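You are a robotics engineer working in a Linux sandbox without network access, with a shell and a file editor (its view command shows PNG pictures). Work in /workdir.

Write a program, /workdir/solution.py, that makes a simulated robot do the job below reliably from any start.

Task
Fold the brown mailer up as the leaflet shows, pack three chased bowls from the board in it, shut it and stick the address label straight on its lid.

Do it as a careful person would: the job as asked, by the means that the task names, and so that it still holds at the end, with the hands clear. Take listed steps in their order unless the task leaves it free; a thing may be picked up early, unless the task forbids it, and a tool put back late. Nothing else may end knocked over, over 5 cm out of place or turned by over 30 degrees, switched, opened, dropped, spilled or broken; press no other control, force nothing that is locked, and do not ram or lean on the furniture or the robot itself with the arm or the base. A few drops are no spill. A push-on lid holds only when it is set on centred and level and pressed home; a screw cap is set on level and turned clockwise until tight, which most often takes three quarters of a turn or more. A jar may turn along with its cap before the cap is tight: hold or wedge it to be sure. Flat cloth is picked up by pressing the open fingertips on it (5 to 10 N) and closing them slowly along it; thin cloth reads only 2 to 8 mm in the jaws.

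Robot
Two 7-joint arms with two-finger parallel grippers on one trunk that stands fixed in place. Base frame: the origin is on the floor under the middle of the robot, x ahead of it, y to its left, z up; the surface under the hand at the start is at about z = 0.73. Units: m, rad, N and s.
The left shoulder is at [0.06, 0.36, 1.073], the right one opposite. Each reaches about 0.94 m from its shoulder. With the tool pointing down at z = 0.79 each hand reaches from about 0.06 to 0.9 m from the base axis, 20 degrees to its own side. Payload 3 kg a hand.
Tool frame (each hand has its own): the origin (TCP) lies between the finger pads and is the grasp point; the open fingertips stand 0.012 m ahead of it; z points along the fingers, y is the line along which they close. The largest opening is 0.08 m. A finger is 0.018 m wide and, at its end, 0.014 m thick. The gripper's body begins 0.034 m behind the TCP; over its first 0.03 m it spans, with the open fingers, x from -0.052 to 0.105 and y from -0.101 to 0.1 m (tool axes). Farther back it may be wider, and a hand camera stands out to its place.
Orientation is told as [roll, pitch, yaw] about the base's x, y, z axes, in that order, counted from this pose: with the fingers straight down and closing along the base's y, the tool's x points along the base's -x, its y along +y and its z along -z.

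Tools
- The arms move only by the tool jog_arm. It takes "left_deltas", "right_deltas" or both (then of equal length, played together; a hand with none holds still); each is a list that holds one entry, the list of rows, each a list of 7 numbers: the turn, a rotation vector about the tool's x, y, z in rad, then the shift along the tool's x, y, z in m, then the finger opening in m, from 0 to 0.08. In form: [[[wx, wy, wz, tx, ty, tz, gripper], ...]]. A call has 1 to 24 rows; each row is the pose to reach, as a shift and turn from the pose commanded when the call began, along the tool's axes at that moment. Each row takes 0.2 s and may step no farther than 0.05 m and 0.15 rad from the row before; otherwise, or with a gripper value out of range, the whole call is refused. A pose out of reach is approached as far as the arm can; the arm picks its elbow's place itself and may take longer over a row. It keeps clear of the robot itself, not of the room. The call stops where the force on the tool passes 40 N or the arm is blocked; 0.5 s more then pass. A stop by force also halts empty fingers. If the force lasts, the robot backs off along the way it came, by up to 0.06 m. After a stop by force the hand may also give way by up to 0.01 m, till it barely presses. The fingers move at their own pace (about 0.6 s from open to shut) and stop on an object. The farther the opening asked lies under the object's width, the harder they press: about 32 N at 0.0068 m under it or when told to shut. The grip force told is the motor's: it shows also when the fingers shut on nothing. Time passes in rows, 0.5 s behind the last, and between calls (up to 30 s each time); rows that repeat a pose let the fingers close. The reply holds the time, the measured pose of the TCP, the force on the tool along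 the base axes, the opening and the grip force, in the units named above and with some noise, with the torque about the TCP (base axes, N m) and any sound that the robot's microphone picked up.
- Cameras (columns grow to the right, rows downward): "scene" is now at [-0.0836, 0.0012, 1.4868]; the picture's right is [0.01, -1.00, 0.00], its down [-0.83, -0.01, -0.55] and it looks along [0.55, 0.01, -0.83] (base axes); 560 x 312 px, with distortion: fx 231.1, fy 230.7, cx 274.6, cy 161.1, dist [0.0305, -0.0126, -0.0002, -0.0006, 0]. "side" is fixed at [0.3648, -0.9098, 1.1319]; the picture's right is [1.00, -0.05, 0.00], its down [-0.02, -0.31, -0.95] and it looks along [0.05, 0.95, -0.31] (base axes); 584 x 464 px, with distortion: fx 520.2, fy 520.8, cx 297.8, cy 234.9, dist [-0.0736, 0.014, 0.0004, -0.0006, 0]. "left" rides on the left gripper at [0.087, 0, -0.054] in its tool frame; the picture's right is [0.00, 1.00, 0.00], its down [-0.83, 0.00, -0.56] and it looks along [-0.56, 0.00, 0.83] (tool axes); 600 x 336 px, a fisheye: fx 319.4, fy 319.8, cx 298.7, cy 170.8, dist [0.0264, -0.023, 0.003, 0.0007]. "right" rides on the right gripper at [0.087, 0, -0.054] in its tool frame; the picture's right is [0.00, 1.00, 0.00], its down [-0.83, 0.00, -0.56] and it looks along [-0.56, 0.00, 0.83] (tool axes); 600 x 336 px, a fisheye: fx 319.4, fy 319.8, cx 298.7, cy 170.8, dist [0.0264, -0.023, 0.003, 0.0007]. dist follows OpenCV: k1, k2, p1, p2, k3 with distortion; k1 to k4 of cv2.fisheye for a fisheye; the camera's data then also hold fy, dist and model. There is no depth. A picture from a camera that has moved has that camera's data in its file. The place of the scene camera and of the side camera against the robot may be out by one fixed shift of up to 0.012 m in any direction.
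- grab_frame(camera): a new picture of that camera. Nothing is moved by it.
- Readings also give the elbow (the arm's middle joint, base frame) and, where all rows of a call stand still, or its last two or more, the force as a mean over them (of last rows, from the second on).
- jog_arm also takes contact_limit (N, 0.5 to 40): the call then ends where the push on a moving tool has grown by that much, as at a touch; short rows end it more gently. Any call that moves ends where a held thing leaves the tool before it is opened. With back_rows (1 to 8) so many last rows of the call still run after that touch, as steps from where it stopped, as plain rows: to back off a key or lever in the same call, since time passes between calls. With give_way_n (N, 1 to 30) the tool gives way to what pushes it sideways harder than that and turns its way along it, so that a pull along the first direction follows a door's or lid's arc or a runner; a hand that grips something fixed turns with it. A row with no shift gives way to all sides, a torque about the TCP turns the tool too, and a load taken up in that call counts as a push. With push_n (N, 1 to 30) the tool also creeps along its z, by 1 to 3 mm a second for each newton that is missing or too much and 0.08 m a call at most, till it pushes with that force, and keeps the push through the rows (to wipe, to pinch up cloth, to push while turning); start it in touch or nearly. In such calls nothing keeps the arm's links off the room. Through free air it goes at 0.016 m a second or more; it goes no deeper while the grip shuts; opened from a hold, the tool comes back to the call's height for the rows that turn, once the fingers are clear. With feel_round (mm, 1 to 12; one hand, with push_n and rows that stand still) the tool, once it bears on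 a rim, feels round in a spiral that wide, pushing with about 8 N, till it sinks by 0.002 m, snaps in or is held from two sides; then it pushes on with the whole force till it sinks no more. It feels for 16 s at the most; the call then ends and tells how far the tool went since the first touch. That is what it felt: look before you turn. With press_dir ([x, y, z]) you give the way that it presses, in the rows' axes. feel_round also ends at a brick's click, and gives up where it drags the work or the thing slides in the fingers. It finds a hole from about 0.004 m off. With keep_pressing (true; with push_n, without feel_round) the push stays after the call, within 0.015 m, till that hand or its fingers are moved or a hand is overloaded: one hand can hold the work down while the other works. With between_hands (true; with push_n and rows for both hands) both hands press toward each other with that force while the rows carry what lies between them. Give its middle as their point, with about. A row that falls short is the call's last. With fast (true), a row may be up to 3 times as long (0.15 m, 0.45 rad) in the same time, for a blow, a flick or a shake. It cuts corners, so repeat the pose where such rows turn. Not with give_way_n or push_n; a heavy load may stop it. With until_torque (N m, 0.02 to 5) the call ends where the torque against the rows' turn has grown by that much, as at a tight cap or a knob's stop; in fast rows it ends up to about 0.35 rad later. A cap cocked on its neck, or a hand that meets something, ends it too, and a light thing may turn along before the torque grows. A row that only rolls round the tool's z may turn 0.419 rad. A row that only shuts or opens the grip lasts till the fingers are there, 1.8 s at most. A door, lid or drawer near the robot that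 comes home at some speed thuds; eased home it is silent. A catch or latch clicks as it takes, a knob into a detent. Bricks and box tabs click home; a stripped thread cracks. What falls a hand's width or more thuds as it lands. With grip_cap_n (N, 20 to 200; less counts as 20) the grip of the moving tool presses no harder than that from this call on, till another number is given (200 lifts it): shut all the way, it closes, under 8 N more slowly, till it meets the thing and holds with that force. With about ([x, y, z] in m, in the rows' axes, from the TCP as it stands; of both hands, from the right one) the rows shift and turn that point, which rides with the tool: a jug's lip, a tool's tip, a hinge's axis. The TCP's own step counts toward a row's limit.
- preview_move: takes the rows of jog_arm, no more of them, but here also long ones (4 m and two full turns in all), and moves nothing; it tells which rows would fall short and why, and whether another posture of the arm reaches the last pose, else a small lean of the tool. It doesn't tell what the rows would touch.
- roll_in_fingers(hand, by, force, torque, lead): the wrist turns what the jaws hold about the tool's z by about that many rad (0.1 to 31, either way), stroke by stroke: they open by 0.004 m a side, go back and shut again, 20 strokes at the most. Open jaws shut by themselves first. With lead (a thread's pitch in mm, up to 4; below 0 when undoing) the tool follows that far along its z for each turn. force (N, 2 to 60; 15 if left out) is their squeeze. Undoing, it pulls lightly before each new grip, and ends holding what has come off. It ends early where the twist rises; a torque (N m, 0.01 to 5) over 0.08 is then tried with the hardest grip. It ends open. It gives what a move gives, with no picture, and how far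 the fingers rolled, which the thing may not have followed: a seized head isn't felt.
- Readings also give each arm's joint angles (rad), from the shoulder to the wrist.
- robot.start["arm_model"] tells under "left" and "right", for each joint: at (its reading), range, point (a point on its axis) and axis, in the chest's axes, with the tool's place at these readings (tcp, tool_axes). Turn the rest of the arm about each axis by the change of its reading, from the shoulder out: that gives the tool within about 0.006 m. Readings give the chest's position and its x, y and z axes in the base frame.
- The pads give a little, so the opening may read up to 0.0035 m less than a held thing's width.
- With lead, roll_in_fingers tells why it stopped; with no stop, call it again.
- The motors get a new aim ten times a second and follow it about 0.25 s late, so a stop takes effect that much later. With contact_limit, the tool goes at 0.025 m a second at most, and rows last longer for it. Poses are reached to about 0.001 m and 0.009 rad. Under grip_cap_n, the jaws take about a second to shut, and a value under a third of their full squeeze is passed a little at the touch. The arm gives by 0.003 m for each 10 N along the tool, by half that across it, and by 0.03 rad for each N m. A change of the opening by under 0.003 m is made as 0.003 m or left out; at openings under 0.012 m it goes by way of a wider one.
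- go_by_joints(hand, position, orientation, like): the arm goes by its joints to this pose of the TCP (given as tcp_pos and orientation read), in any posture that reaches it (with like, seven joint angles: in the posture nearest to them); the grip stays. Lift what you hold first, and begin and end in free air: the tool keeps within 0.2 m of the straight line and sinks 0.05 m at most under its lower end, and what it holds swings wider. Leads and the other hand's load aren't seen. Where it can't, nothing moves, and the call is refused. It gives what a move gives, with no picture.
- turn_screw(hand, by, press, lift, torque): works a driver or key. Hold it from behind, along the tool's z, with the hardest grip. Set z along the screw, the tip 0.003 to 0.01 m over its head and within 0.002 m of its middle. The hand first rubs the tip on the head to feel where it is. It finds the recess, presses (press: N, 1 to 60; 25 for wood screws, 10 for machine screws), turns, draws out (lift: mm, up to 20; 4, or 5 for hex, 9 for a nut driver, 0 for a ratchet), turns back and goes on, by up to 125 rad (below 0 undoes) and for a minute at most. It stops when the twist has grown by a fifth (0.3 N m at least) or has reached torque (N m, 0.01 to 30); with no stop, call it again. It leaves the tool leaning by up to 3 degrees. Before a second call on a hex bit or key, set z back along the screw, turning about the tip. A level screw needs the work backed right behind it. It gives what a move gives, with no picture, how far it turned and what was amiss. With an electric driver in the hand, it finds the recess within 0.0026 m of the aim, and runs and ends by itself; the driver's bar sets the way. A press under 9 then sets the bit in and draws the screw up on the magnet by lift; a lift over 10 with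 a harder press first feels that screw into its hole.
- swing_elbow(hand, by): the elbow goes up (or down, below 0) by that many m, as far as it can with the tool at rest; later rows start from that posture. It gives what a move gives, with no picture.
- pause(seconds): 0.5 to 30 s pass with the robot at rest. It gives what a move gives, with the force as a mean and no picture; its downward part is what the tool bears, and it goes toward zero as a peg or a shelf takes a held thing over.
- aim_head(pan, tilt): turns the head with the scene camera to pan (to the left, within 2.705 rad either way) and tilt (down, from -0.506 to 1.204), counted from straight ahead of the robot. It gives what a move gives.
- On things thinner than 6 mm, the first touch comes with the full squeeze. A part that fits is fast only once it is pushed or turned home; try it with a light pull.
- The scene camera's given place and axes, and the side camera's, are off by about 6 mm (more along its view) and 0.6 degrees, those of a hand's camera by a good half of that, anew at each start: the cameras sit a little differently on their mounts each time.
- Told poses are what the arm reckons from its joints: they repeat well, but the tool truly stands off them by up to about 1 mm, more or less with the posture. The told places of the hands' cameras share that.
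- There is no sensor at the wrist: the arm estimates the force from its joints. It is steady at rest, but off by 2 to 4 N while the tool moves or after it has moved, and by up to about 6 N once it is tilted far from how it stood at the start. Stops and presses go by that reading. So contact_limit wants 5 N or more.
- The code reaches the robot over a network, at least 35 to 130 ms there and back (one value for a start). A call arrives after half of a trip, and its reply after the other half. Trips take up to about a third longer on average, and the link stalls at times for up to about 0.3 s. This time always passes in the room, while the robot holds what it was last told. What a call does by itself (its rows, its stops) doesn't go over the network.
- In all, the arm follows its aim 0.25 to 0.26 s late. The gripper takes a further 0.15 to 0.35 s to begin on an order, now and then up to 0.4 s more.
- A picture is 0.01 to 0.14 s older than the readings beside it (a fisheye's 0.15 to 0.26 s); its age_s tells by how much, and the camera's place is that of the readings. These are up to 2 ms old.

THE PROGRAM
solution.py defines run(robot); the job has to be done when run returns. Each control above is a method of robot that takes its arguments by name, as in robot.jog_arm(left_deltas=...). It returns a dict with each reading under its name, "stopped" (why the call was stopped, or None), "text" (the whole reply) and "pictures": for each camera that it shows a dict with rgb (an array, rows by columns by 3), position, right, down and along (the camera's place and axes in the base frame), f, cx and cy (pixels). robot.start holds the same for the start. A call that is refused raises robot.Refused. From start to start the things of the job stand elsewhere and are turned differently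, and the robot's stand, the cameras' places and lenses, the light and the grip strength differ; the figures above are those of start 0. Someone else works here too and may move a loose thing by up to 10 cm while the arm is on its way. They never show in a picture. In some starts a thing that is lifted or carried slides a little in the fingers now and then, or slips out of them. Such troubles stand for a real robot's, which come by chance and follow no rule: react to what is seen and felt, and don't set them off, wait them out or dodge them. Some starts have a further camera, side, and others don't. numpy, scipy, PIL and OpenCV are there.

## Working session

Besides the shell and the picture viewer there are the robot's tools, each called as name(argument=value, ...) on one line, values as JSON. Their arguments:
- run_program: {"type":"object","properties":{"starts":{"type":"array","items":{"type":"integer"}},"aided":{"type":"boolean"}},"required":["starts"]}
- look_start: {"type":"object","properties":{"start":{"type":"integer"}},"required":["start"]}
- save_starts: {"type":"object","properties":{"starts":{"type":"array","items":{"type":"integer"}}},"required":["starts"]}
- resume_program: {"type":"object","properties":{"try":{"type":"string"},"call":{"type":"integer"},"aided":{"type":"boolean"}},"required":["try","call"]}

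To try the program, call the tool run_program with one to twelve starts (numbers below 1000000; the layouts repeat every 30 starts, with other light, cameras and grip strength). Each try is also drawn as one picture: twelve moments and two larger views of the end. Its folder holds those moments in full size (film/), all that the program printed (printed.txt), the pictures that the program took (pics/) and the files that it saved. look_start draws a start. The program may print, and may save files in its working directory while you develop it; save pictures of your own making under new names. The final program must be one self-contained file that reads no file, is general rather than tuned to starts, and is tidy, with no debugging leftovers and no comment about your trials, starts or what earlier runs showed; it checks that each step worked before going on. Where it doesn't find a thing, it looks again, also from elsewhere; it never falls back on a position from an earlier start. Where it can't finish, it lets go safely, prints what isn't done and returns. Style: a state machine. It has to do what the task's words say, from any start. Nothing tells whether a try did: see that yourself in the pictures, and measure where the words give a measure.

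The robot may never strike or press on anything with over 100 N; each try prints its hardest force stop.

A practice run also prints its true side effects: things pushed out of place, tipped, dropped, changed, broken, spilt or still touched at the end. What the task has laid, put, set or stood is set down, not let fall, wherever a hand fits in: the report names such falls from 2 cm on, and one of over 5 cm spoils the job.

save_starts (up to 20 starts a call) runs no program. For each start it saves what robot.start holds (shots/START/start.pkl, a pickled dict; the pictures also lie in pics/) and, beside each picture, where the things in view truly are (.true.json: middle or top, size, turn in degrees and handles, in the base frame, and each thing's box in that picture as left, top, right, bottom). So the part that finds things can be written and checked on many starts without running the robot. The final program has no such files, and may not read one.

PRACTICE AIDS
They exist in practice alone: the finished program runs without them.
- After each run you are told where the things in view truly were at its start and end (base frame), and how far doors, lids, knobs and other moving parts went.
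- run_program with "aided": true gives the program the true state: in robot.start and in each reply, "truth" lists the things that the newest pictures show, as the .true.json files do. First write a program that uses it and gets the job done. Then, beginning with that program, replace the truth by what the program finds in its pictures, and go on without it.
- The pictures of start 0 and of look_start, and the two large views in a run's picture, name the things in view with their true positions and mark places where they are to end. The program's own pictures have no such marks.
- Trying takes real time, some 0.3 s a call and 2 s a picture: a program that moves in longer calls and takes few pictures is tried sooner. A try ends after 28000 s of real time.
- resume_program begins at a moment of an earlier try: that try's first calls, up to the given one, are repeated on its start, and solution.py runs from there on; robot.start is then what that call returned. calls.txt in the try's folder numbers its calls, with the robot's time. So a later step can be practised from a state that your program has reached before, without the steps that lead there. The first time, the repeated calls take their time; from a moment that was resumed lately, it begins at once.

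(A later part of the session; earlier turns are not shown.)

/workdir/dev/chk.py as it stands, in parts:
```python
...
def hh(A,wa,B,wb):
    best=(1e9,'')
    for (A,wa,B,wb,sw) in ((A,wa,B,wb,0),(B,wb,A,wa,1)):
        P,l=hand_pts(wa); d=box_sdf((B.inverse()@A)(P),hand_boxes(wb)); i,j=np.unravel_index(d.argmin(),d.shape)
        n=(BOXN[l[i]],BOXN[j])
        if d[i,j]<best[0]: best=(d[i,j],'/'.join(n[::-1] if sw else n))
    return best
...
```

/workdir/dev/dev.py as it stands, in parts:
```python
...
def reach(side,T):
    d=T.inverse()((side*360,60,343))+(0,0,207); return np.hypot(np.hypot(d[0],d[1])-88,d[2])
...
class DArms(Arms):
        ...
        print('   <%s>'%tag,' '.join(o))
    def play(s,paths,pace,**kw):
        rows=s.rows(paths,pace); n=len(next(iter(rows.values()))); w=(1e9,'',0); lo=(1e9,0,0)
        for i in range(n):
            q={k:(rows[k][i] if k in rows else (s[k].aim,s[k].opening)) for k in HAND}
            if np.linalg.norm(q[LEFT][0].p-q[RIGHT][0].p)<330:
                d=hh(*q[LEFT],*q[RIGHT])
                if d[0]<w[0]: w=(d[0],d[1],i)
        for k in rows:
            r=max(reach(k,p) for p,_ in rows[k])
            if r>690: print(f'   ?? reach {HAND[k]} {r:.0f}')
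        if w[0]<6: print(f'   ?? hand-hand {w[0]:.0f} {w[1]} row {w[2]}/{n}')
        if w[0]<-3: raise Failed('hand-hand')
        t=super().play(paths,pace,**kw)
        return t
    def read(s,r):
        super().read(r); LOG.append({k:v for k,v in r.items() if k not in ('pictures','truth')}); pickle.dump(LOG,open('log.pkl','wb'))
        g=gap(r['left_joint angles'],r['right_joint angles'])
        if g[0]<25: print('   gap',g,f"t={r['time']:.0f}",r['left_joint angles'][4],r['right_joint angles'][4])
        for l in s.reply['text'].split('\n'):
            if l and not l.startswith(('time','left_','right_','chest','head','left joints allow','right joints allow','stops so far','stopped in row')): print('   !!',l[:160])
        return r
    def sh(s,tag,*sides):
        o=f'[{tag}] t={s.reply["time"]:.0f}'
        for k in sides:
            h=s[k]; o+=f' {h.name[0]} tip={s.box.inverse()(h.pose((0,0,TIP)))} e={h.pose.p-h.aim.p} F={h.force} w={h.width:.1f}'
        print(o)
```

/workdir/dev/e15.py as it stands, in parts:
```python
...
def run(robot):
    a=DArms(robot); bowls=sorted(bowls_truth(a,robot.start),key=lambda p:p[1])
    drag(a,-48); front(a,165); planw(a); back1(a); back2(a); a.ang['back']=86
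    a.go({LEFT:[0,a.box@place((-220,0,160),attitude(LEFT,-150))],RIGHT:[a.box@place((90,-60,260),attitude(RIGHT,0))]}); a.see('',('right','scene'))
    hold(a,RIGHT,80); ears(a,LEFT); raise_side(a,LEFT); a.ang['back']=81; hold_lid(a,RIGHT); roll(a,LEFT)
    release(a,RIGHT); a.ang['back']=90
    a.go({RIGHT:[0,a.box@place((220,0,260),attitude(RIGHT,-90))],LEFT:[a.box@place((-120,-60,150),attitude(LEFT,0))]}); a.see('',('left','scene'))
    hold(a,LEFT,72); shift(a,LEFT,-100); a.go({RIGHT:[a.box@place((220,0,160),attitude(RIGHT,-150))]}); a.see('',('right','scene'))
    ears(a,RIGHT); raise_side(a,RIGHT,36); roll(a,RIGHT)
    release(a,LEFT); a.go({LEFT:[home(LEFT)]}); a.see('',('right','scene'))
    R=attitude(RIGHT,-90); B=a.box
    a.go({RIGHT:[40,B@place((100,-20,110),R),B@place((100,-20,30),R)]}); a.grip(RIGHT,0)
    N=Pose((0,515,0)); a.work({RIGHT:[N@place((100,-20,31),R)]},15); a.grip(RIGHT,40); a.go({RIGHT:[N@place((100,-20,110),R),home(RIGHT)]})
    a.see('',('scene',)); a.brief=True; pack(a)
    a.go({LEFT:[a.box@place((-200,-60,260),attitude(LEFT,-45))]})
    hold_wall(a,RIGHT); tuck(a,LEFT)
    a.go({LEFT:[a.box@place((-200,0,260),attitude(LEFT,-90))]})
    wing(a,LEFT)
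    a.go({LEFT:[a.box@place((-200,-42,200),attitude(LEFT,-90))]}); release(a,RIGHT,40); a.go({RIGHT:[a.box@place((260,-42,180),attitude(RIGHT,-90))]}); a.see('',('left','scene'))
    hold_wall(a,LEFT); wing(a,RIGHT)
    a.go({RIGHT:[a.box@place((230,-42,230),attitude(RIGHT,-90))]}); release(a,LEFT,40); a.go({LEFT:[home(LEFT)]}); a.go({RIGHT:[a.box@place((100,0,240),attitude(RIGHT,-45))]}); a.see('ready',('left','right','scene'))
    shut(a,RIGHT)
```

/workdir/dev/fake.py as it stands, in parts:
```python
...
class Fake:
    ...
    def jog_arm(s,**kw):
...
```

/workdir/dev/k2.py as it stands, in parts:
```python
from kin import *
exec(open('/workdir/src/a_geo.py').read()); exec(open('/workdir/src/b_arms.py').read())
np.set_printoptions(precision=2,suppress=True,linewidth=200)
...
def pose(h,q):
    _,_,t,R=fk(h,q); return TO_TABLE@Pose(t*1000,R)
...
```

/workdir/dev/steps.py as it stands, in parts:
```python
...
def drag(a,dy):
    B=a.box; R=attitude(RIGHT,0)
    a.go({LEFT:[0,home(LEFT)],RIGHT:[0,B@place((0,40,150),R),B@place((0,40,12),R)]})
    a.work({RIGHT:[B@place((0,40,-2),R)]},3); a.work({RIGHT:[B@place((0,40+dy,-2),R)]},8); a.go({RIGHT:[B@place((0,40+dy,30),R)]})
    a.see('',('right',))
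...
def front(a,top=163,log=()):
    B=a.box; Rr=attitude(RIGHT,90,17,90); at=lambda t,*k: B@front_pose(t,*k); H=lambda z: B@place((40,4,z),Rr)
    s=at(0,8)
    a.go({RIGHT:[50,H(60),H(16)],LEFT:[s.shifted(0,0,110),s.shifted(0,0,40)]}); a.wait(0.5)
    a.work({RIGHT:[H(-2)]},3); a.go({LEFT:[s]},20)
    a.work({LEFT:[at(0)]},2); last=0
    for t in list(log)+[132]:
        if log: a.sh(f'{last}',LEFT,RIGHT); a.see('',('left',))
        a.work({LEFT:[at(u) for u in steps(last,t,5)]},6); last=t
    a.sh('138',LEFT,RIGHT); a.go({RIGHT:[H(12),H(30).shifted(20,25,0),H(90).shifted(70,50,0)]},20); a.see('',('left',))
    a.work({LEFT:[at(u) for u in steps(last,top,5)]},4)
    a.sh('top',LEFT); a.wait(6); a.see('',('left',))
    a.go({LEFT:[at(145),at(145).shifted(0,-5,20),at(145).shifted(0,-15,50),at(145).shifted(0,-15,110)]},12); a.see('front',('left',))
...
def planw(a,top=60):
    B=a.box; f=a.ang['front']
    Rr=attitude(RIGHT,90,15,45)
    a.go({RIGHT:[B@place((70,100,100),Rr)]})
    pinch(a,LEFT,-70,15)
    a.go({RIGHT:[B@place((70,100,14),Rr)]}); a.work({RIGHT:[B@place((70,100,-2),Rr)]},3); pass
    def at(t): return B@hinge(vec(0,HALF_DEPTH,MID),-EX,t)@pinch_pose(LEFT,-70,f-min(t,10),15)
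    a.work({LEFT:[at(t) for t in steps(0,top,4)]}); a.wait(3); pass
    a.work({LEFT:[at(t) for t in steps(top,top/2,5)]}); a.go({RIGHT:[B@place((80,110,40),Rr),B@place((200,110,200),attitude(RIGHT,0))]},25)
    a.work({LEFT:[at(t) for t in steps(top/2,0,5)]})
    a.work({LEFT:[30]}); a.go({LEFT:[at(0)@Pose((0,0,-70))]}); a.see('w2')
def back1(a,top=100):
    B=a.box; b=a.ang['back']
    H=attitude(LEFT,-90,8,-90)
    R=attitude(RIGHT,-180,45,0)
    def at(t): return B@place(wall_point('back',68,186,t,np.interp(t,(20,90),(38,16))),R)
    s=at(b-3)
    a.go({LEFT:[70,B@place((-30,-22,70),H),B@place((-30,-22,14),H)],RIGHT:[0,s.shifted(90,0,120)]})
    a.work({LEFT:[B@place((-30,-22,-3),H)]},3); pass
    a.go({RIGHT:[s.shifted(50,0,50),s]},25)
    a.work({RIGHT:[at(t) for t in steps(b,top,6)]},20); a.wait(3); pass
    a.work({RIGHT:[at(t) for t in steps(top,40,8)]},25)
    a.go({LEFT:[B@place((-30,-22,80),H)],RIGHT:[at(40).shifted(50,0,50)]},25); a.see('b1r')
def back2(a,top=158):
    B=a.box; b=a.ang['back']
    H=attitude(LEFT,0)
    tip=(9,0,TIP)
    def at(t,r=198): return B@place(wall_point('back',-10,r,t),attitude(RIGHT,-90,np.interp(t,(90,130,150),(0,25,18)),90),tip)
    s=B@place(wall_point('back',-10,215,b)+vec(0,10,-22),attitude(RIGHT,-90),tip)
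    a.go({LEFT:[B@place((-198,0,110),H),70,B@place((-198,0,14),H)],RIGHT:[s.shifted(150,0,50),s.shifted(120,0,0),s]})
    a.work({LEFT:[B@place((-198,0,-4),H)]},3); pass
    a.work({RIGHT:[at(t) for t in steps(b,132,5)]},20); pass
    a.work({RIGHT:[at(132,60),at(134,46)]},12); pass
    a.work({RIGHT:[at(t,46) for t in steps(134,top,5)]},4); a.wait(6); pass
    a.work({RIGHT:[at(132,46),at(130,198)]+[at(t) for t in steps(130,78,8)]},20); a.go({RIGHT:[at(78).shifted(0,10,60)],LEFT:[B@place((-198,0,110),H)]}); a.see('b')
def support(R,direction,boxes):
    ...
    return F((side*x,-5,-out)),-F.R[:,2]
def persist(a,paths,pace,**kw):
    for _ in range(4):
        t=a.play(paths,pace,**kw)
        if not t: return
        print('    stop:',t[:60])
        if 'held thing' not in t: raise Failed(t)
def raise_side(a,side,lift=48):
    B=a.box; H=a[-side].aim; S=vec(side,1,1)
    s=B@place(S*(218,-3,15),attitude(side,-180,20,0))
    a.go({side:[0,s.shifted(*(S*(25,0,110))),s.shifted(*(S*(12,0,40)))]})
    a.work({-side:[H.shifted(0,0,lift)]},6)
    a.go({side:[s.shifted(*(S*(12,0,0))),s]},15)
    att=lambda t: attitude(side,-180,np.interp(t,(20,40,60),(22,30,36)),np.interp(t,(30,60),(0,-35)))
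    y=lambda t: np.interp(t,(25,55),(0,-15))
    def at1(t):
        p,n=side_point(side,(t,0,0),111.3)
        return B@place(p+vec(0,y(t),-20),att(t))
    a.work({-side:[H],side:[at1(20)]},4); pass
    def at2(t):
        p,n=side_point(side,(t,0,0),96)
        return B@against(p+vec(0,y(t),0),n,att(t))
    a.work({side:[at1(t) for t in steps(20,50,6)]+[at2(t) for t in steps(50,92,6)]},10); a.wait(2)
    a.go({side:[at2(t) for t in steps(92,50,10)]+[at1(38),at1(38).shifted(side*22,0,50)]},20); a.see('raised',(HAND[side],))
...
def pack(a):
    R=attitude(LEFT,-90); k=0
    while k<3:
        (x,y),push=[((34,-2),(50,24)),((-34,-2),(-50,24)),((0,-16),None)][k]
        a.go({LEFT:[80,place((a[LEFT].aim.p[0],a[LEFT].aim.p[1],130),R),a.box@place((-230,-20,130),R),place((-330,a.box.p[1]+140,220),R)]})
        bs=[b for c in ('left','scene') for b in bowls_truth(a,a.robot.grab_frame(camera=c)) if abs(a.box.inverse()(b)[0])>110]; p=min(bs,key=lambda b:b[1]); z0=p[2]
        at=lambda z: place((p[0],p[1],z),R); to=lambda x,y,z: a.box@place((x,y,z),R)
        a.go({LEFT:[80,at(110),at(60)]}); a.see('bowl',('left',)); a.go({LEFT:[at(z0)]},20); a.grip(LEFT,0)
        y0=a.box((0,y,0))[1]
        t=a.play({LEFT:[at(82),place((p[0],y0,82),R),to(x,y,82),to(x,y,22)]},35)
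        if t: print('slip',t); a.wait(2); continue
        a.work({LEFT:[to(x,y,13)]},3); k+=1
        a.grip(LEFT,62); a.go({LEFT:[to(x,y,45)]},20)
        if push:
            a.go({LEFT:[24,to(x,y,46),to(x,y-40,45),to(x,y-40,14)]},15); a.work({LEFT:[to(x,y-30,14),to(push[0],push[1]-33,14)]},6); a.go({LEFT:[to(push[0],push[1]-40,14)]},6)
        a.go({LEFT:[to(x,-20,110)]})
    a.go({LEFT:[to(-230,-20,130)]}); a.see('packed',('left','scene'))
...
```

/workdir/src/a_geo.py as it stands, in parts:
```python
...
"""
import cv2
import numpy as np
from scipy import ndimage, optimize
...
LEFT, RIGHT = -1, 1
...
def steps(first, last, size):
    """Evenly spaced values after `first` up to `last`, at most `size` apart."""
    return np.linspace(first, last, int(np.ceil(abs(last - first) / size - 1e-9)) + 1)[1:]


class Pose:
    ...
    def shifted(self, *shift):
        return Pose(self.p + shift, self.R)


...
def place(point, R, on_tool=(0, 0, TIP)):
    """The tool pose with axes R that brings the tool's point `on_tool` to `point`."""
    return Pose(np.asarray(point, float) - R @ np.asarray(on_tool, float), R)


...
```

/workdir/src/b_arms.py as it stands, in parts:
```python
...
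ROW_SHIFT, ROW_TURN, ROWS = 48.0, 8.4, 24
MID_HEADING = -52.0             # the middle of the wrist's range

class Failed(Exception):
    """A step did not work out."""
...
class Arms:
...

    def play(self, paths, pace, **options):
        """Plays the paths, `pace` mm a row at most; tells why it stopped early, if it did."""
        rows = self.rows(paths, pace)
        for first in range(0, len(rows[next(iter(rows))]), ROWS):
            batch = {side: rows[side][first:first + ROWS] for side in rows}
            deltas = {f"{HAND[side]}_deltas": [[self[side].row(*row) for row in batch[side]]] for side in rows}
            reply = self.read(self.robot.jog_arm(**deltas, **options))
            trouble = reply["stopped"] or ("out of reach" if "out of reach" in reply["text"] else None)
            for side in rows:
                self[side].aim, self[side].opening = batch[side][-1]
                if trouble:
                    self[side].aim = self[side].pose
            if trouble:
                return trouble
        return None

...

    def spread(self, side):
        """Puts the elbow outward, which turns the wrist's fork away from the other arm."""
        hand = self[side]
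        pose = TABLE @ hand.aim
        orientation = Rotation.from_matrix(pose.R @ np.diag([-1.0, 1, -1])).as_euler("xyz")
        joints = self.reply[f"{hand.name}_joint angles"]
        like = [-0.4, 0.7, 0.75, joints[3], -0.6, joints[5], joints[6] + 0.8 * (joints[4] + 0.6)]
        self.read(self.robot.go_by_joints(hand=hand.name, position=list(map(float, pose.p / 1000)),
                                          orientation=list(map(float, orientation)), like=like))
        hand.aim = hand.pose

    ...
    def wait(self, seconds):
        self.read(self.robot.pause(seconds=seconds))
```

resume_program(try="052_start49", call=12, aided=true)

```text
start 49: the program ran to its end; ended at 31 s after 15 calls; force stops 0; side effects: parcel front is still touched; picture: runs/053_start49/film.png
truly, at the start (base frame, m): brown mailer middle [0.546, 0.001, 0.731], turned -90.0 degrees; chased bowl middle [0.619, 0.35, 0.751], turned -71.0 degrees; brown mailer inside top [0.55, 0.001, 0.733], turned -90.0 degrees; chased bowl middle [0.529, 0.318, 0.751], turned -71.0 degrees; chased bowl middle [0.709, 0.381, 0.751], turned -71.0 degrees; address label middle [0.528, -0.323, 0.805], turned -92.0 degrees; brown mailer right front ear middle [0.462, -0.125, 0.731], turned to -0.0 degrees (shut 90.0, open 0.0); brown mailer front wall middle [0.461, 0.001, 0.731], turned to 0.0 degrees (shut 90.0, open 0.0); brown mailer right outer wall middle [0.546, -0.129, 0.731], turned to -0.0 degrees (shut 90.0, open 0.0); brown mailer left inner wall middle [0.546, 0.19, 0.731], turned to 0.0 degrees (shut 90.0, open 0.0); brown mailer right wall top middle [0.546, -0.159, 0.731], turned to 0.0 degrees (shut 90.0, open 0.0); brown mailer left front ear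 middle [0.462, 0.127, 0.731], turned to -0.0 degrees (shut 90.0, open 0.0); brown mailer right inner wall middle [0.546, -0.188, 0.731], turned to 0.0 degrees (shut 90.0, open 0.0); brown mailer left wall top middle [0.546, 0.161, 0.731], turned to 0.0 degrees (shut 90.0, open 0.0); board middle [0.619, 0.35, 0.735], turned -71.0 degrees; brown mailer right back ear middle [0.631, -0.125, 0.731], turned to 0.0 degrees (shut 90.0, open 0.0)
truly, at the end (base frame, m): brown mailer middle [0.513, 0.001, 0.731], turned -91.0 degrees; chased bowl middle [0.619, 0.35, 0.751], turned -71.0 degrees; brown mailer inside top [0.517, 0.001, 0.733], turned -91.0 degrees; chased bowl middle [0.529, 0.318, 0.751], turned -71.0 degrees; chased bowl middle [0.709, 0.381, 0.751], turned -71.0 degrees; address label middle [0.528, -0.323, 0.805], turned -92.0 degrees; brown mailer front wall middle [0.468, 0.002, 0.753], turned to 123.7 degrees (shut 90.0, open 0.0); brown mailer right outer wall middle [0.511, -0.129, 0.732], turned to 0.0 degrees (shut 90.0, open 0.0); brown mailer back wall middle [0.598, 0.0, 0.731], turned to -0.0 degrees (shut 90.0, open 0.0); brown mailer right back ear middle [0.595, -0.126, 0.732], turned to 0.0 degrees (shut 90.0, open 0.0); brown mailer right front ear middle [0.466, -0.124, 0.752], turned to 0.0 degrees (shut 90.0, open 0.0); brown mailer left front ear middle [0.47, 0.128, 0.752], turned to 0.0 degrees (shut 90.0, open 0.0); brown mailer right wall top middle [0.51, -0.158, 0.732], turned to -0.0 degrees (shut 90.0, open 0.0); brown mailer left outer wall middle [0.515, 0.131, 0.732], turned to 0.1 degrees (shut 90.0, open 0.0); brown mailer right inner wall middle [0.51, -0.188, 0.732], turned to -0.0 degrees (shut 90.0, open 0.0);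 brown mailer left wall top middle [0.516, 0.161, 0.732], turned to 0.0 degrees (shut 90.0, open 0.0)
truly, parts that move: brown mailer right front ear turns from 90 (shut) to 0 (open) degrees: -0 at the start, -0 to -0 on the way, 0 at the end; brown mailer front wall turns from 90 (shut) to 0 (open) degrees: 0 at the start, 0 to 124.9 on the way, 123.7 at the end; brown mailer right outer wall turns from 90 (shut) to 0 (open) degrees: -0 at the start, -0 to -0 on the way, 0 at the end; brown mailer left inner wall turns from 90 (shut) to 0 (open) degrees: 0 at the start, 0 to 0 on the way, 0 at the end; brown mailer right wall top turns from 90 (shut) to 0 (open) degrees: 0 at the start, 0 to 0 on the way, -0 at the end; brown mailer left front ear turns from 90 (shut) to 0 (open) degrees: -0 at the start, -0 to -0 on the way, 0 at the end; brown mailer right inner wall turns from 90 (shut) to 0 (open) degrees: 0 at the start, 0 to 0 on the way, -0 at the end; brown mailer left wall top turns from 90 (shut) to 0 (open) degrees: 0 at the start, 0 to 0 on the way, 0 at the end
None
[2] t=24 l tip=[-26.8 -40.2  31.7] e=[0.9 0.9 2. ] F=[ 0.2 -2.8  3.5] w=0.0 r tip=[39.5  7.4  6. ] e=[-0.5  3.4  4. ] F=[0.3 4.6 7. ] w=50.5
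   <> M=-1,512,1,y-1,t0 FW=125
None
[6] t=25 l tip=[-26.1 -47.6  31.7] e=[0.8 1.  2. ] F=[-0.  -2.6  3.4] w=0.0 r tip=[39.6 -1.5  6.1] e=[-0.4  0.8  0.1] F=[0.7 1.9 0.3] w=50.5
   <> M=-1,512,1,y-1,t0 FW=124
None
[9] t=26 l tip=[-26.2 -47.5  31.6] e=[0.7 1.1 1.9] F=[-0.1 -2.7  3.5] w=0.0 r tip=[39.8 -2.6  8.2] e=[-0.2 -0.2 -0.8] F=[ 0.5  0.1 -0.9] w=50.5
   <> M=-1,512,1,y-1,t0 FW=124
None
[12] t=27 l tip=[-26.2 -47.5  31.6] e=[0.7 1.1 1.9] F=[-0.2 -2.7  3.7] w=0.0 r tip=[39.8 -2.5 11.9] e=[-0.2 -0.1 -0.1] F=[ 0.2 -0.2 -1.3] w=50.5
   <> M=-1,513,1,y-1,t0 FW=124
None
[16] t=28 l tip=[-26.2 -48.5  31.7] e=[0.7 1.1 2. ] F=[-0.2 -2.7  3.6] w=0.0 r tip=[40.1 -3.4 15.6] e=[ 0.  -0.  -0.4] F=[-0.8 -1.4 -1. ] w=50.5
   <> M=-1,513,1,y-1,t0 FW=124
None
[20] t=28 l tip=[-26.2 -48.1  31.5] e=[0.7 1.5 1.8] F=[-0.2 -2.6  3.8] w=0.0 r tip=[39.9 -2.8 19.8] e=[-0.2  0.6 -0.2] F=[-1.3 -0.9 -0.9] w=50.5
   <> M=-1,513,1,y-1,t0 FW=124
None
[0.3] t=29 l tip=[-26.2 -48.1  31.5] e=[0.7 1.5 1.8] F=[-0.1 -2.5  3.7] w=0.0 r tip=[46.   4.7 16.9] e=[ 0.1  0.5 -0.5] F=[-0.2 -0.6 -0.5] w=50.5
None
[0.6] t=30 l tip=[-26.2 -48.1  31.5] e=[0.7 1.5 1.8] F=[-0.3 -2.7  3.8] w=0.0 r tip=[51.8 12.7 22.2] e=[ 0.   0.9 -0.6] F=[ 0.1 -2.2 -0.8] w=50.5
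None
[1] t=31 l tip=[-26.2 -48.2  31.5] e=[0.7 1.4 1.8] F=[-0.6 -2.7  3.6] w=0.0 r tip=[59.6 22.2 30. ] e=[0.  0.2 0. ] F=[-0.1 -1.4 -0.3] w=50.5
```

```bash
cd /workdir; grep -rh "stopped\b\|out of reach\|stop:" runs/*/printed.txt | sed 's/[0-9]\+/N/g' | cut -c1-230 | sort | uniq -c | sort -rn | head -24; grep -rh '!!' runs/*/printed.txt | sed 's/[0-9]\+/N/g' | cut -c1-200 | sort | uniq -c | sort -rn | head
```

```text
     18 dict_keys(['stopped', 'text', 'taken', 'truth', 'pictures']) taken
     18    !! right hand out of reach, approached as far as the arm can: row N (row N: joint N, N at its end (N is at the shoulder); short by N.N m and N.N rad)
     17     raise Failed(f"a move was stopped: {trouble}")
      8    !! left hand out of reach, approached as far as the arm can: row N (row N: the arm would meet the other arm; short by N.N m and N.N rad)
      5 ['stopped', 'text', 'time', 'chest position', 'chest axes', 'head pan, tilt', 'truth', 'pictures'] None
      5 <run_path>.Failed: a move was stopped: stopped in row N (right hand): the force on the tool passed its limit at N N (the readings are from after the stop); the commanded pose is now the measured one
      4 <run_path>.Failed: a move was stopped: stopped in row N (left hand): the held thing left the tool; the commanded pose is now the measured one
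      3 <run_path>.Failed: a move was stopped: stopped in row N (left hand): the force on the tool passed its limit at N N (the readings are from after the stop); the commanded pose is now the measured one
      3 <run_path>.Failed: a move was stopped: out of reach
      3    !! left hand out of reach, approached as far as the arm can: row N (row N: the arm is stretched; short by N.N m and N.N rad)
      2 <run_path>.Failed: a move was stopped: stopped in row N (left hand): the arm was blocked (arm near the other arm); the commanded pose is now the measured one
      2    !! right hand out of reach, approached as far as the arm can: row N (row N: the arm is stretched; short by N.N m and N.N rad)
      2     stop: stopped in row N (right hand): the held thing left the tool;
      1 stopped in row N (left hand): the force on the tool changed by as much as was asked; the commanded pose now lies on the row's line, as far along as the tool got
      1 dict_keys(['stopped', 'text', 'time', 'left_tcp_pos', 'left_orientation', 'left_contact_force', 'left_wrist_torque', 'left_gripper_width', 'left_finger_force', 'left_joint angles', 'left_elbow', 'right_tcp_pos', 'right_orientation
      1 [h] t=N.N | l p=[N.N N.N N. ] e=[N. N. N.] ea=[N. N. N.] F=[ N.N  N.N -N.N] w=N.N STOP stopped in row N (left hand): the force on the tool changed by as much as was asked; the commanded pose now lies on the row's line, as far alon
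      1 [h] t=N.N | l p=[N.N N.  N.N] e=[N. N. N.] ea=[N. N. N.] F=[-N.N  N.N -N.N] w=N.N STOP stopped in row N (left hand): the force on the tool changed by as much as was asked; the commanded pose now lies on the row's line, as far alon
      1 [h] t=N.N | l p=[N.N  N.N N.N] e=[N. N. N.] ea=[N. N. N.] F=[-N.N  N.N N.N] w=N.N | r p=[ N.N -N.N  N.N] e=[N. N. N.] ea=[N. N. N.] F=[ N.N -N.N  N.N] w=N.N STOP stopped in row N (right hand): the force on the tool changed by as m
      1 [h] t=N.N | l p=[N.N  N.N N.N] e=[N. N. N.] ea=[N. N. N.] F=[-N.N  N.N  N.N] w=N.N STOP stopped in row N (left hand): the force on the tool changed by as much as was asked; the commanded pose now lies on the row's line, as far alo
      1 [h] t=N.N | l p=[N.N  N.N N.N] e=[N. N. N.] ea=[N. N. N.] F=[-N.N  N.N  N.N] w=N.N STOP stopped in row N (left hand): the force on the tool changed by as much
      1 [g] t=N.N | l p=[N.N  N.  N.N] e=[-N.N -N.   N.N] ea=[ N.N -N.N  N.N] F=[-N.N -N.N -N.N] w=N.N | r p=[N.N -N.N N.N] e=[N. N. N.] ea=[N. N. N.] F=[N.N N.N N.N] w=N.N STOP stopped in row N (right hand): the force on the tool passed 
      1 [f] t=N.N | l p=[N.N  N.N N. ] e=[N. N. N.] ea=[N. N. N.] F=[-N.N  N.N  N.N] w=N.N | r p=[ N.N -N.N  N.N] e=[-N.N -N.N -N.N] ea=[-N.N  N.  -N.N] F=[-N.N -N.N  N.N] w=N.N STOP stopped in row N (left hand): the force on the tool cha
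      1 ['stopped', 'text', 'every row is in reach', 'pictures']
      1    !! right hand out of reach, approached as far as the arm can: row N (row N: joint N at its end (N is at the shoulder); short by N.N m and N.N rad)
     18    !! right hand out of reach, approached as far as the arm can: row N (row N: joint N, N at its end (N is at the shoulder); short by N.N m and N.N rad)
     17    !! stops so far: N, the hardest at N N
      8    !! left hand out of reach, approached as far as the arm can: row N (row N: the arm would meet the other arm; short by N.N m and N.N rad)
      4    !! heard: click, click
      3    !! left hand out of reach, approached as far as the arm can: row N (row N: the arm is stretched; short by N.N m and N.N rad)
      2    !! right hand out of reach, approached as far as the arm can: row N (row N: the arm is stretched; short by N.N m and N.N rad)
      1    !! right hand out of reach, approached as far as the arm can: row N (row N: joint N at its end (N is at the shoulder); short by N.N m and N.N rad)
```

```bash
cd /workdir; python3 - <<'E'
s=open('src/b_arms.py').read()
i=s.index('    def play(self'); j=s.index('    def spread(self')
s=s[:i]+'''    def jog(self, rows, **options):
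        """One call of the robot; tells how many rows it played, and why if not all."""
        deltas = {f"{HAND[side]}_deltas": [[self[side].row(*row) for row in rows[side]]] for side in rows}
        reply = self.read(self.robot.jog_arm(**deltas, **options))
        short = re.search("out of reach.*", reply["text"])
        trouble = reply["stopped"] or (short and short[0])
        for side in rows:
            self[side].aim, self[side].opening = rows[side][-1]
        if not trouble:
            return ROWS, None
        for side in HAND if OVERLOAD in trouble else rows:
            self[side].aim = self[side].pose
        row = re.search(r"row (\\d+)", trouble)
        return int(row[1]) - 1 if row else 0, trouble

    def work(self, paths, pace=10.0, carrying=False, **options):
        """Plays the paths at `pace` mm a row at most. The hands may be in touch with something.
        A stop by a jolt, or by card that yields in the fingers, is taken up again."""
        rows, setbacks = self.rows(paths, pace), 0
        resting = {side: [self[side].aim] for side in HAND if side not in paths}
        while any(rows.values()):
            played, trouble = self.jog({side: rows[side][:ROWS] for side in rows}, **options)
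            rows = {side: rows[side][max(played - bool(trouble), 0):] for side in rows}
            if trouble:
                setbacks += 1
                if setbacks > 3 or not (OVERLOAD in trouble or (SLIPPED in trouble and not carrying)):
                    raise Failed(trouble)
                if resting and OVERLOAD in trouble:
                    self.jog(self.first_rows(resting))
                again = self.first_rows({side: [rows[side][0][1], rows[side][0][0]] for side in rows}, whole=True)
                rows = {side: again[side] + rows[side][1:] for side in rows}

    def first_rows(self, paths, whole=False):
        return {side: rows if whole else rows[:ROWS] for side, rows in self.rows(paths, GENTLE).items()}

    def go(self, paths, pace=ROW_SHIFT, **options):
        """A move that ends in free air, where the readings tell what the aims truly are."""
        self.work(paths, pace, **options)
        for side in paths:
            self[side].aim = self[side].pose

    def ease(self, *sides):
        """Takes the pressure off hands that press on something, without letting them slide."""
        self.work({side: [self[side].pose, self[side].pose.shifted(0, 0, 4)] for side in sides}, GENTLE)

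'''+s[j:]
s=s.replace('MID_HEADING = -52.0 ','GENTLE = 3.0                    # mm a row for coming into touch\nOVERLOAD, SLIPPED = "passed its limit", "left the tool"\nMID_HEADING = -52.0 ')
open('src/b_arms.py','w').write(s)
s=open('src/a_geo.py').read()
s=s.replace('import cv2\n','import re\n\nimport cv2\n')
open('src/a_geo.py','w').write(s)
s=open('dev/dev.py').read()
i=s.index('    def play(s,paths'); j=s.index('    def read(s,r)')
s=s[:i]+'''    def jog(s,rows,**kw):
        n=len(next(iter(rows.values()))); w=(1e9,'',0)
        for i in range(n):
            q={k:(rows[k][i] if k in rows else (s[k].pose,s[k].opening)) for k in HAND}
            if np.linalg.norm(q[LEFT][0].p-q[RIGHT][0].p)<330:
                d=hh(*q[LEFT],*q[RIGHT])
                if d[0]<w[0]: w=(d[0],d[1],i)
        for k in rows:
            r=max(reach(k,p) for p,_ in rows[k])
            if r>700: print(f'   ?? reach {HAND[k]} {r:.0f}')
        if w[0]<6: print(f'   ?? hand-hand {w[0]:.0f} {w[1]} row {w[2]}/{n} t={s.reply["time"]:.0f}')
        return super().jog(rows,**kw)
'''+s[j:]
s=s.replace(",'stops so far','stopped in row'",",'stops so far'")
open('dev/dev.py','w').write(s)
s=open('dev/steps.py').read()
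i=s.index('def persist'); j=s.index('def raise_side')
s=s[:i]+'def persist(a,paths,pace,**kw): a.work(paths,pace,**kw)\n'+s[j:]
s=s.replace("""        t=a.play({LEFT:[at(82),place((p[0],y0,82),R),to(x,y,82),to(x,y,22)]},35)
        if t: print('slip',t); a.wait(2); continue""","""        try: a.work({LEFT:[at(82),place((p[0],y0,82),R),to(x,y,82),to(x,y,22)]},35,carrying=True)
        except Failed as t: print('slip',t); a.wait(2); continue""")
s=s.replace("a.sh('138',LEFT,RIGHT); a.go({RIGHT:[H(12),","a.sh('132',LEFT,RIGHT); a.ease(RIGHT); a.go({RIGHT:[H(12),")
s=s.replace("a.go({RIGHT:[B@place((0,40+dy,30),R)]})","a.ease(RIGHT); a.go({RIGHT:[B@place((0,40+dy,30),R)]})")
s=s.replace("a.go({RIGHT:[B@place((80,110,40),Rr)","a.ease(RIGHT); a.go({RIGHT:[B@place((80,110,40),Rr)")
s=s.replace("    a.go({LEFT:[B@place((-30,-22,80),H)]","    a.ease(LEFT); a.go({LEFT:[B@place((-30,-22,80),H)]")
s=s.replace("steps(130,78,8)]},20); a.go(","steps(130,78,8)]},20); a.ease(LEFT); a.go(")
open('dev/steps.py','w').write(s)
E
sed -i 's/front(a,165)/front(a,167)/' dev/e15.py; dev/mk steps.py e15.py
```

```text
(no output)
```

run_program(starts=[49], aided=true)

```text
start 49: the program crashed; ended at 267 s after 140 calls; force stops 4, the hardest at 65 N; side effects: parcel left inner is still touched; picture: runs/054_start49/film.png
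truly, at the start (base frame, m): brown mailer middle [0.546, 0.001, 0.731], turned -90.0 degrees; chased bowl middle [0.619, 0.35, 0.751], turned -71.0 degrees; brown mailer inside top [0.55, 0.001, 0.733], turned -90.0 degrees; chased bowl middle [0.529, 0.318, 0.751], turned -71.0 degrees; chased bowl middle [0.709, 0.381, 0.751], turned -71.0 degrees; address label middle [0.528, -0.323, 0.805], turned -92.0 degrees; brown mailer right front ear middle [0.462, -0.125, 0.731], turned to -0.0 degrees (shut 90.0, open 0.0); brown mailer front wall middle [0.461, 0.001, 0.731], turned to 0.0 degrees (shut 90.0, open 0.0); brown mailer right outer wall middle [0.546, -0.129, 0.731], turned to -0.0 degrees (shut 90.0, open 0.0); brown mailer left inner wall middle [0.546, 0.19, 0.731], turned to 0.0 degrees (shut 90.0, open 0.0); brown mailer right wall top middle [0.546, -0.159, 0.731], turned to 0.0 degrees (shut 90.0, open 0.0); brown mailer left front ear middle [0.462, 0.127, 0.731], turned to -0.0 degrees (shut 90.0, open 0.0); brown mailer right inner wall middle [0.546, -0.188, 0.731], turned to 0.0 degrees (shut 90.0, open 0.0); brown mailer left wall top middle [0.546, 0.161, 0.731], turned to 0.0 degrees (shut 90.0, open 0.0); board middle [0.619, 0.35, 0.735], turned -71.0 degrees; brown mailer right back ear middle [0.631, -0.125, 0.731], turned to 0.0 degrees (shut 90.0, open 0.0)
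truly, at the end (base frame, m): brown mailer middle [0.534, 0.0, 0.731], turned -90.0 degrees; chased bowl middle [0.619, 0.35, 0.751], turned -71.0 degrees; brown mailer inside top [0.538, 0.0, 0.733], turned -90.0 degrees; chased bowl middle [0.529, 0.318, 0.751], turned -71.0 degrees; chased bowl middle [0.709, 0.381, 0.751], turned -71.0 degrees; address label middle [0.528, -0.323, 0.805], turned -92.0 degrees; brown mailer left front ear middle [0.499, 0.1, 0.758], turned to 89.8 degrees (shut 90.0, open 0.0); brown mailer left inner wall middle [0.533, 0.103, 0.784], turned to 75.5 degrees (shut 90.0, open 0.0); brown mailer left wall top middle [0.533, 0.13, 0.78], turned to 45.1 degrees (shut 90.0, open 0.0); brown mailer left outer wall middle [0.533, 0.117, 0.754], turned to 59.1 degrees (shut 90.0, open 0.0); brown mailer front wall middle [0.474, 0.0, 0.758], turned to 88.0 degrees (shut 90.0, open 0.0); brown mailer left back ear middle [0.567, 0.099, 0.758], turned to 91.9 degrees (shut 90.0, open 0.0); brown mailer left lid wing middle [0.595, 0.112, 0.844], turned to 0.0 degrees (shut 90.0, open 0.0); brown mailer back wall middle [0.594, 0.0, 0.758], turned to 87.7 degrees (shut 90.0, open 0.0); brown mailer lid middle [0.596, 0.0, 0.842], turned to 1.2 degrees (shut 90.0, open 0.0); brown mailer tuck flap middle [0.598, 0.0, 0.922], turned to -0.4 degrees (shut 90.0, open 0.0)
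truly, parts that move: brown mailer right front ear turns from 90 (shut) to 0 (open) degrees: -0 at the start, -33.1 to -0 on the way, -13.8 at the end; brown mailer front wall turns from 90 (shut) to 0 (open) degrees: 0 at the start, 0 to 149.8 on the way, 88 at the end; brown mailer right outer wall turns from 90 (shut) to 0 (open) degrees: -0 at the start, -0 to 1.1 on the way, 0.7 at the end; brown mailer left inner wall turns from 90 (shut) to 0 (open) degrees: 0 at the start, 0 to 111.2 on the way, 75.5 at the end; brown mailer right wall top turns from 90 (shut) to 0 (open) degrees: 0 at the start, 0 to 0 on the way, 0 at the end; brown mailer left front ear turns from 90 (shut) to 0 (open) degrees: -0 at the start, -33.1 to 145.5 on the way, 89.8 at the end; brown mailer right inner wall turns from 90 (shut) to 0 (open) degrees: 0 at the start, 0 to 0 on the way, 0 at the end; brown mailer left wall top turns from 90 (shut) to 0 (open) degrees: 0 at the start, -0.1 to 98.9 on the way, 45.1 at the end
-4,534,1,y1,t0 LIW=101 LOW=90 LWT=72 LFE=90 TF=-1 LBE=90 LID=3 FW=86 BW=91
   <> M=-4,534,1,y1,t0 LOW=89 LIW=103 LFE=90 LWT=71 LBE=90 TF=-1 LID=3 FW=86 BW=92
   <> M=-4,534,2,y1,t0 LIW=62 TF=-1 LWT=56 LFE=84 LOW=52 LBE=88 LID=2 RLW=-1 FW=86
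[press] t=242 l tip=[-97.6  -4.3  55.7] e=[ 1.8  0.6 11.7] F=[-0.9 -7.9 29.4] w=0.0
   <rolled> M=-4,534,2,y1,t0 TF=-1 LIW=62 LWT=48 LFE=84 LOW=52 LBE=88 LID=2 RLW=-1 FW=87
   <> M=-2,532,1,y1,t0 LIW=62 LWT=48 LFE=84 LOW=51 LBE=84 LID=1 FW=87 RLW=-1
   q [0.565, -0.066, -0.003, 2.688, 0.862, 0.391, -1.794]
   !! the left forearm leant on something, up to 21 N
   !! stopped (left hand): the arm was blocked (forearm on something outside); the commanded pose is now the measured one
   q [-1.22, 0.846, 1.491, 2.639, -1.084, 0.546, -0.403]
   !! stopped in row 7 (left hand): the force on the tool passed its limit at 65 N (the readings are from after the stop); the commanded pose is now the measured one
   !! stopped in row 5 (left hand): the force on the tool passed its limit at 48 N (the readings are from after the stop); the commanded pose is now the measured one
   !! stopped in row 5 (left hand): the force on the tool passed its limit at 49 N (the readings are from after the stop); the commanded pose is now the measured one
   !! stopped in row 5 (left hand): the force on the tool passed its limit at 49 N (the readings are from after the stop); the commanded pose is now the measured one
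Traceback (most recent call last):
  File "solution.py", line 699, in run
    hold(a,LEFT,72); shift(a,LEFT,-100); a.go({RIGHT:[a.box@place((220,0,160),attitude(RIGHT,-150))]}); a.see('',('right','scene'))
    ~~~~^^^^^^^^^^^
  File "solution.py", line 549, in hold
    pinch(a,side,side*x,22); q()
    ~~~~~^^^^^^^^^^^^^^^^^^
  File "solution.py", line 486, in pinch
    a.go({side:[w,P@Pose((0,0,-60)),P]},25); a.grip(side,0); pass
    ~~~~^^^^^^^^^^^^^^^^^^^^^^^^^^^^^^^^^^^
  File "solution.py", line 299, in go
    self.work(paths, pace, **options)
    ~~~~~~~~~^^^^^^^^^^^^^^^^^^^^^^^^
  File "solution.py", line 288, in work
    raise Failed(trouble)
<run_path>.Failed: stopped in row 5 (left hand): the force on the tool passed its limit at 49 N (the readings are from after the stop); the commanded pose is now the measured one
```

```bash
cd /workdir; cut -c1-150 runs/054*/printed.txt | grep -v '^   q' | head -50
```

```text
   <> M=-2,505,1,y0,t0
[132] t=25 l tip=[-27.5 -40.4  32.6] e=[0.3 0.6 2.9] F=[ 1.7 -1.8  4.1] w=0.0 r tip=[38.7  9.   5.9] e=[-1.3  4.9  7.9] F=[ 0.5  3.6 16.6] w=50.3
   <> M=-3,512,1,y-1,t0 FW=124
[top] t=31 l tip=[-25.9 -39.1  21.2] e=[ 0.3 -0.  12.8] F=[-5.  -8.  28.1] w=0.0
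   <> M=-3,514,1,y-1,t0 FW=150 LFE=-33 RFE=-33
   <front> M=-2,530,2,y-2,t0 FW=88 RFE=-14 LFE=-14
   <w2> M=-3,530,1,y-2,t0 LFE=-14 FW=88 BW=21 RLW=1 RBE=1
   <b1r> M=-5,536,1,y1,t0 FW=88 RLW=-1 LFE=-14 BW=49 TF=1 LID=1 RFE=-14
   ?? reach right 706
   <b> M=-5,534,2,y1,t0 TF=1 LBE=-13 LFE=-14 LID=2 RLW=-1
   <> M=-5,534,2,y1,t0 TF=1 LFE=-14 LBE=-13 RLW=-1 LID=2
   <> M=-4,535,2,y1,t0 RFE=-14 FW=88 LBE=75 LFE=-14
   <> M=-5,535,2,y1,t0 RFE=-14 FW=88 LFE=82 LBE=75
   <raised> M=-4,534,1,y1,t0 RFE=-14 LIW=1 FW=88 ROW=1 LWT=7 LOW=43 RBE=-12 LFE=83
   <> M=-4,534,1,y1,t0 RFE=-14 LIW=1 LWT=7 ROW=1 FW=88 LOW=43 LFE=83
   <lid> M=-4,532,2,y1,t0 TF=-0 LIW=1 LID=3 LWT=7 RLW=-1 LOW=39 LFE=82 LBE=86 BW=90
   <over> M=-3,532,1,y2,t0 LWT=83 LIW=10 LOW=90 LFE=90 LBE=90 LID=2 RLW=-1 FW=85
   <deep> M=-3,532,1,y1,t0 LIW=40 LOW=90 LWT=99 LFE=90 LBE=90 LID=2 FW=86 BW=91
   <> M=-4,534,1,y1,t0 LIW=101 LOW=90 LWT=72 LFE=90 TF=-1 LBE=90 LID=3 FW=86 BW=91
   <> M=-4,534,1,y1,t0 LOW=89 LIW=103 LFE=90 LWT=71 LBE=90 TF=-1 LID=3 FW=86 BW=92
   <> M=-4,534,2,y1,t0 LIW=62 TF=-1 LWT=56 LFE=84 LOW=52 LBE=88 LID=2 RLW=-1 FW=86
[press] t=242 l tip=[-97.6  -4.3  55.7] e=[ 1.8  0.6 11.7] F=[-0.9 -7.9 29.4] w=0.0
   <rolled> M=-4,534,2,y1,t0 TF=-1 LIW=62 LWT=48 LFE=84 LOW=52 LBE=88 LID=2 RLW=-1 FW=87
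   <> M=-2,532,1,y1,t0 LIW=62 LWT=48 LFE=84 LOW=51 LBE=84 LID=1 FW=87 RLW=-1
   !! the left forearm leant on something, up to 21 N
   !! stopped (left hand): the arm was blocked (forearm on something outside); the commanded pose is now the measured one
   !! stopped in row 7 (left hand): the force on the tool passed its limit at 65 N (the readings are from after the stop); the commanded pose is now t
   !! stopped in row 5 (left hand): the force on the tool passed its limit at 48 N (the readings are from after the stop); the commanded pose is now t
   !! stopped in row 5 (left hand): the force on the tool passed its limit at 49 N (the readings are from after the stop); the commanded pose is now t
   !! stopped in row 5 (left hand): the force on the tool passed its limit at 49 N (the readings are from after the stop); the commanded pose is now t
Traceback (most recent call last):
  File "solution.py", line 699, in run
    hold(a,LEFT,72); shift(a,LEFT,-100); a.go({RIGHT:[a.box@place((220,0,160),attitude(RIGHT,-150))]}); a.see('',('right','scene'))
    ~~~~^^^^^^^^^^^
  File "solution.py", line 549, in hold
    pinch(a,side,side*x,22); q()
    ~~~~~^^^^^^^^^^^^^^^^^^
  File "solution.py", line 486, in pinch
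    a.go({side:[w,P@Pose((0,0,-60)),P]},25); a.grip(side,0); pass
    ~~~~^^^^^^^^^^^^^^^^^^^^^^^^^^^^^^^^^^^
  File "solution.py", line 299, in go
    self.work(paths, pace, **options)
    ~~~~~~~~~^^^^^^^^^^^^^^^^^^^^^^^^
  File "solution.py", line 288, in work
    raise Failed(trouble)
<run_path>.Failed: stopped in row 5 (left hand): the force on the tool passed its limit at 49 N (the readings are from after the stop); the commanded 
```

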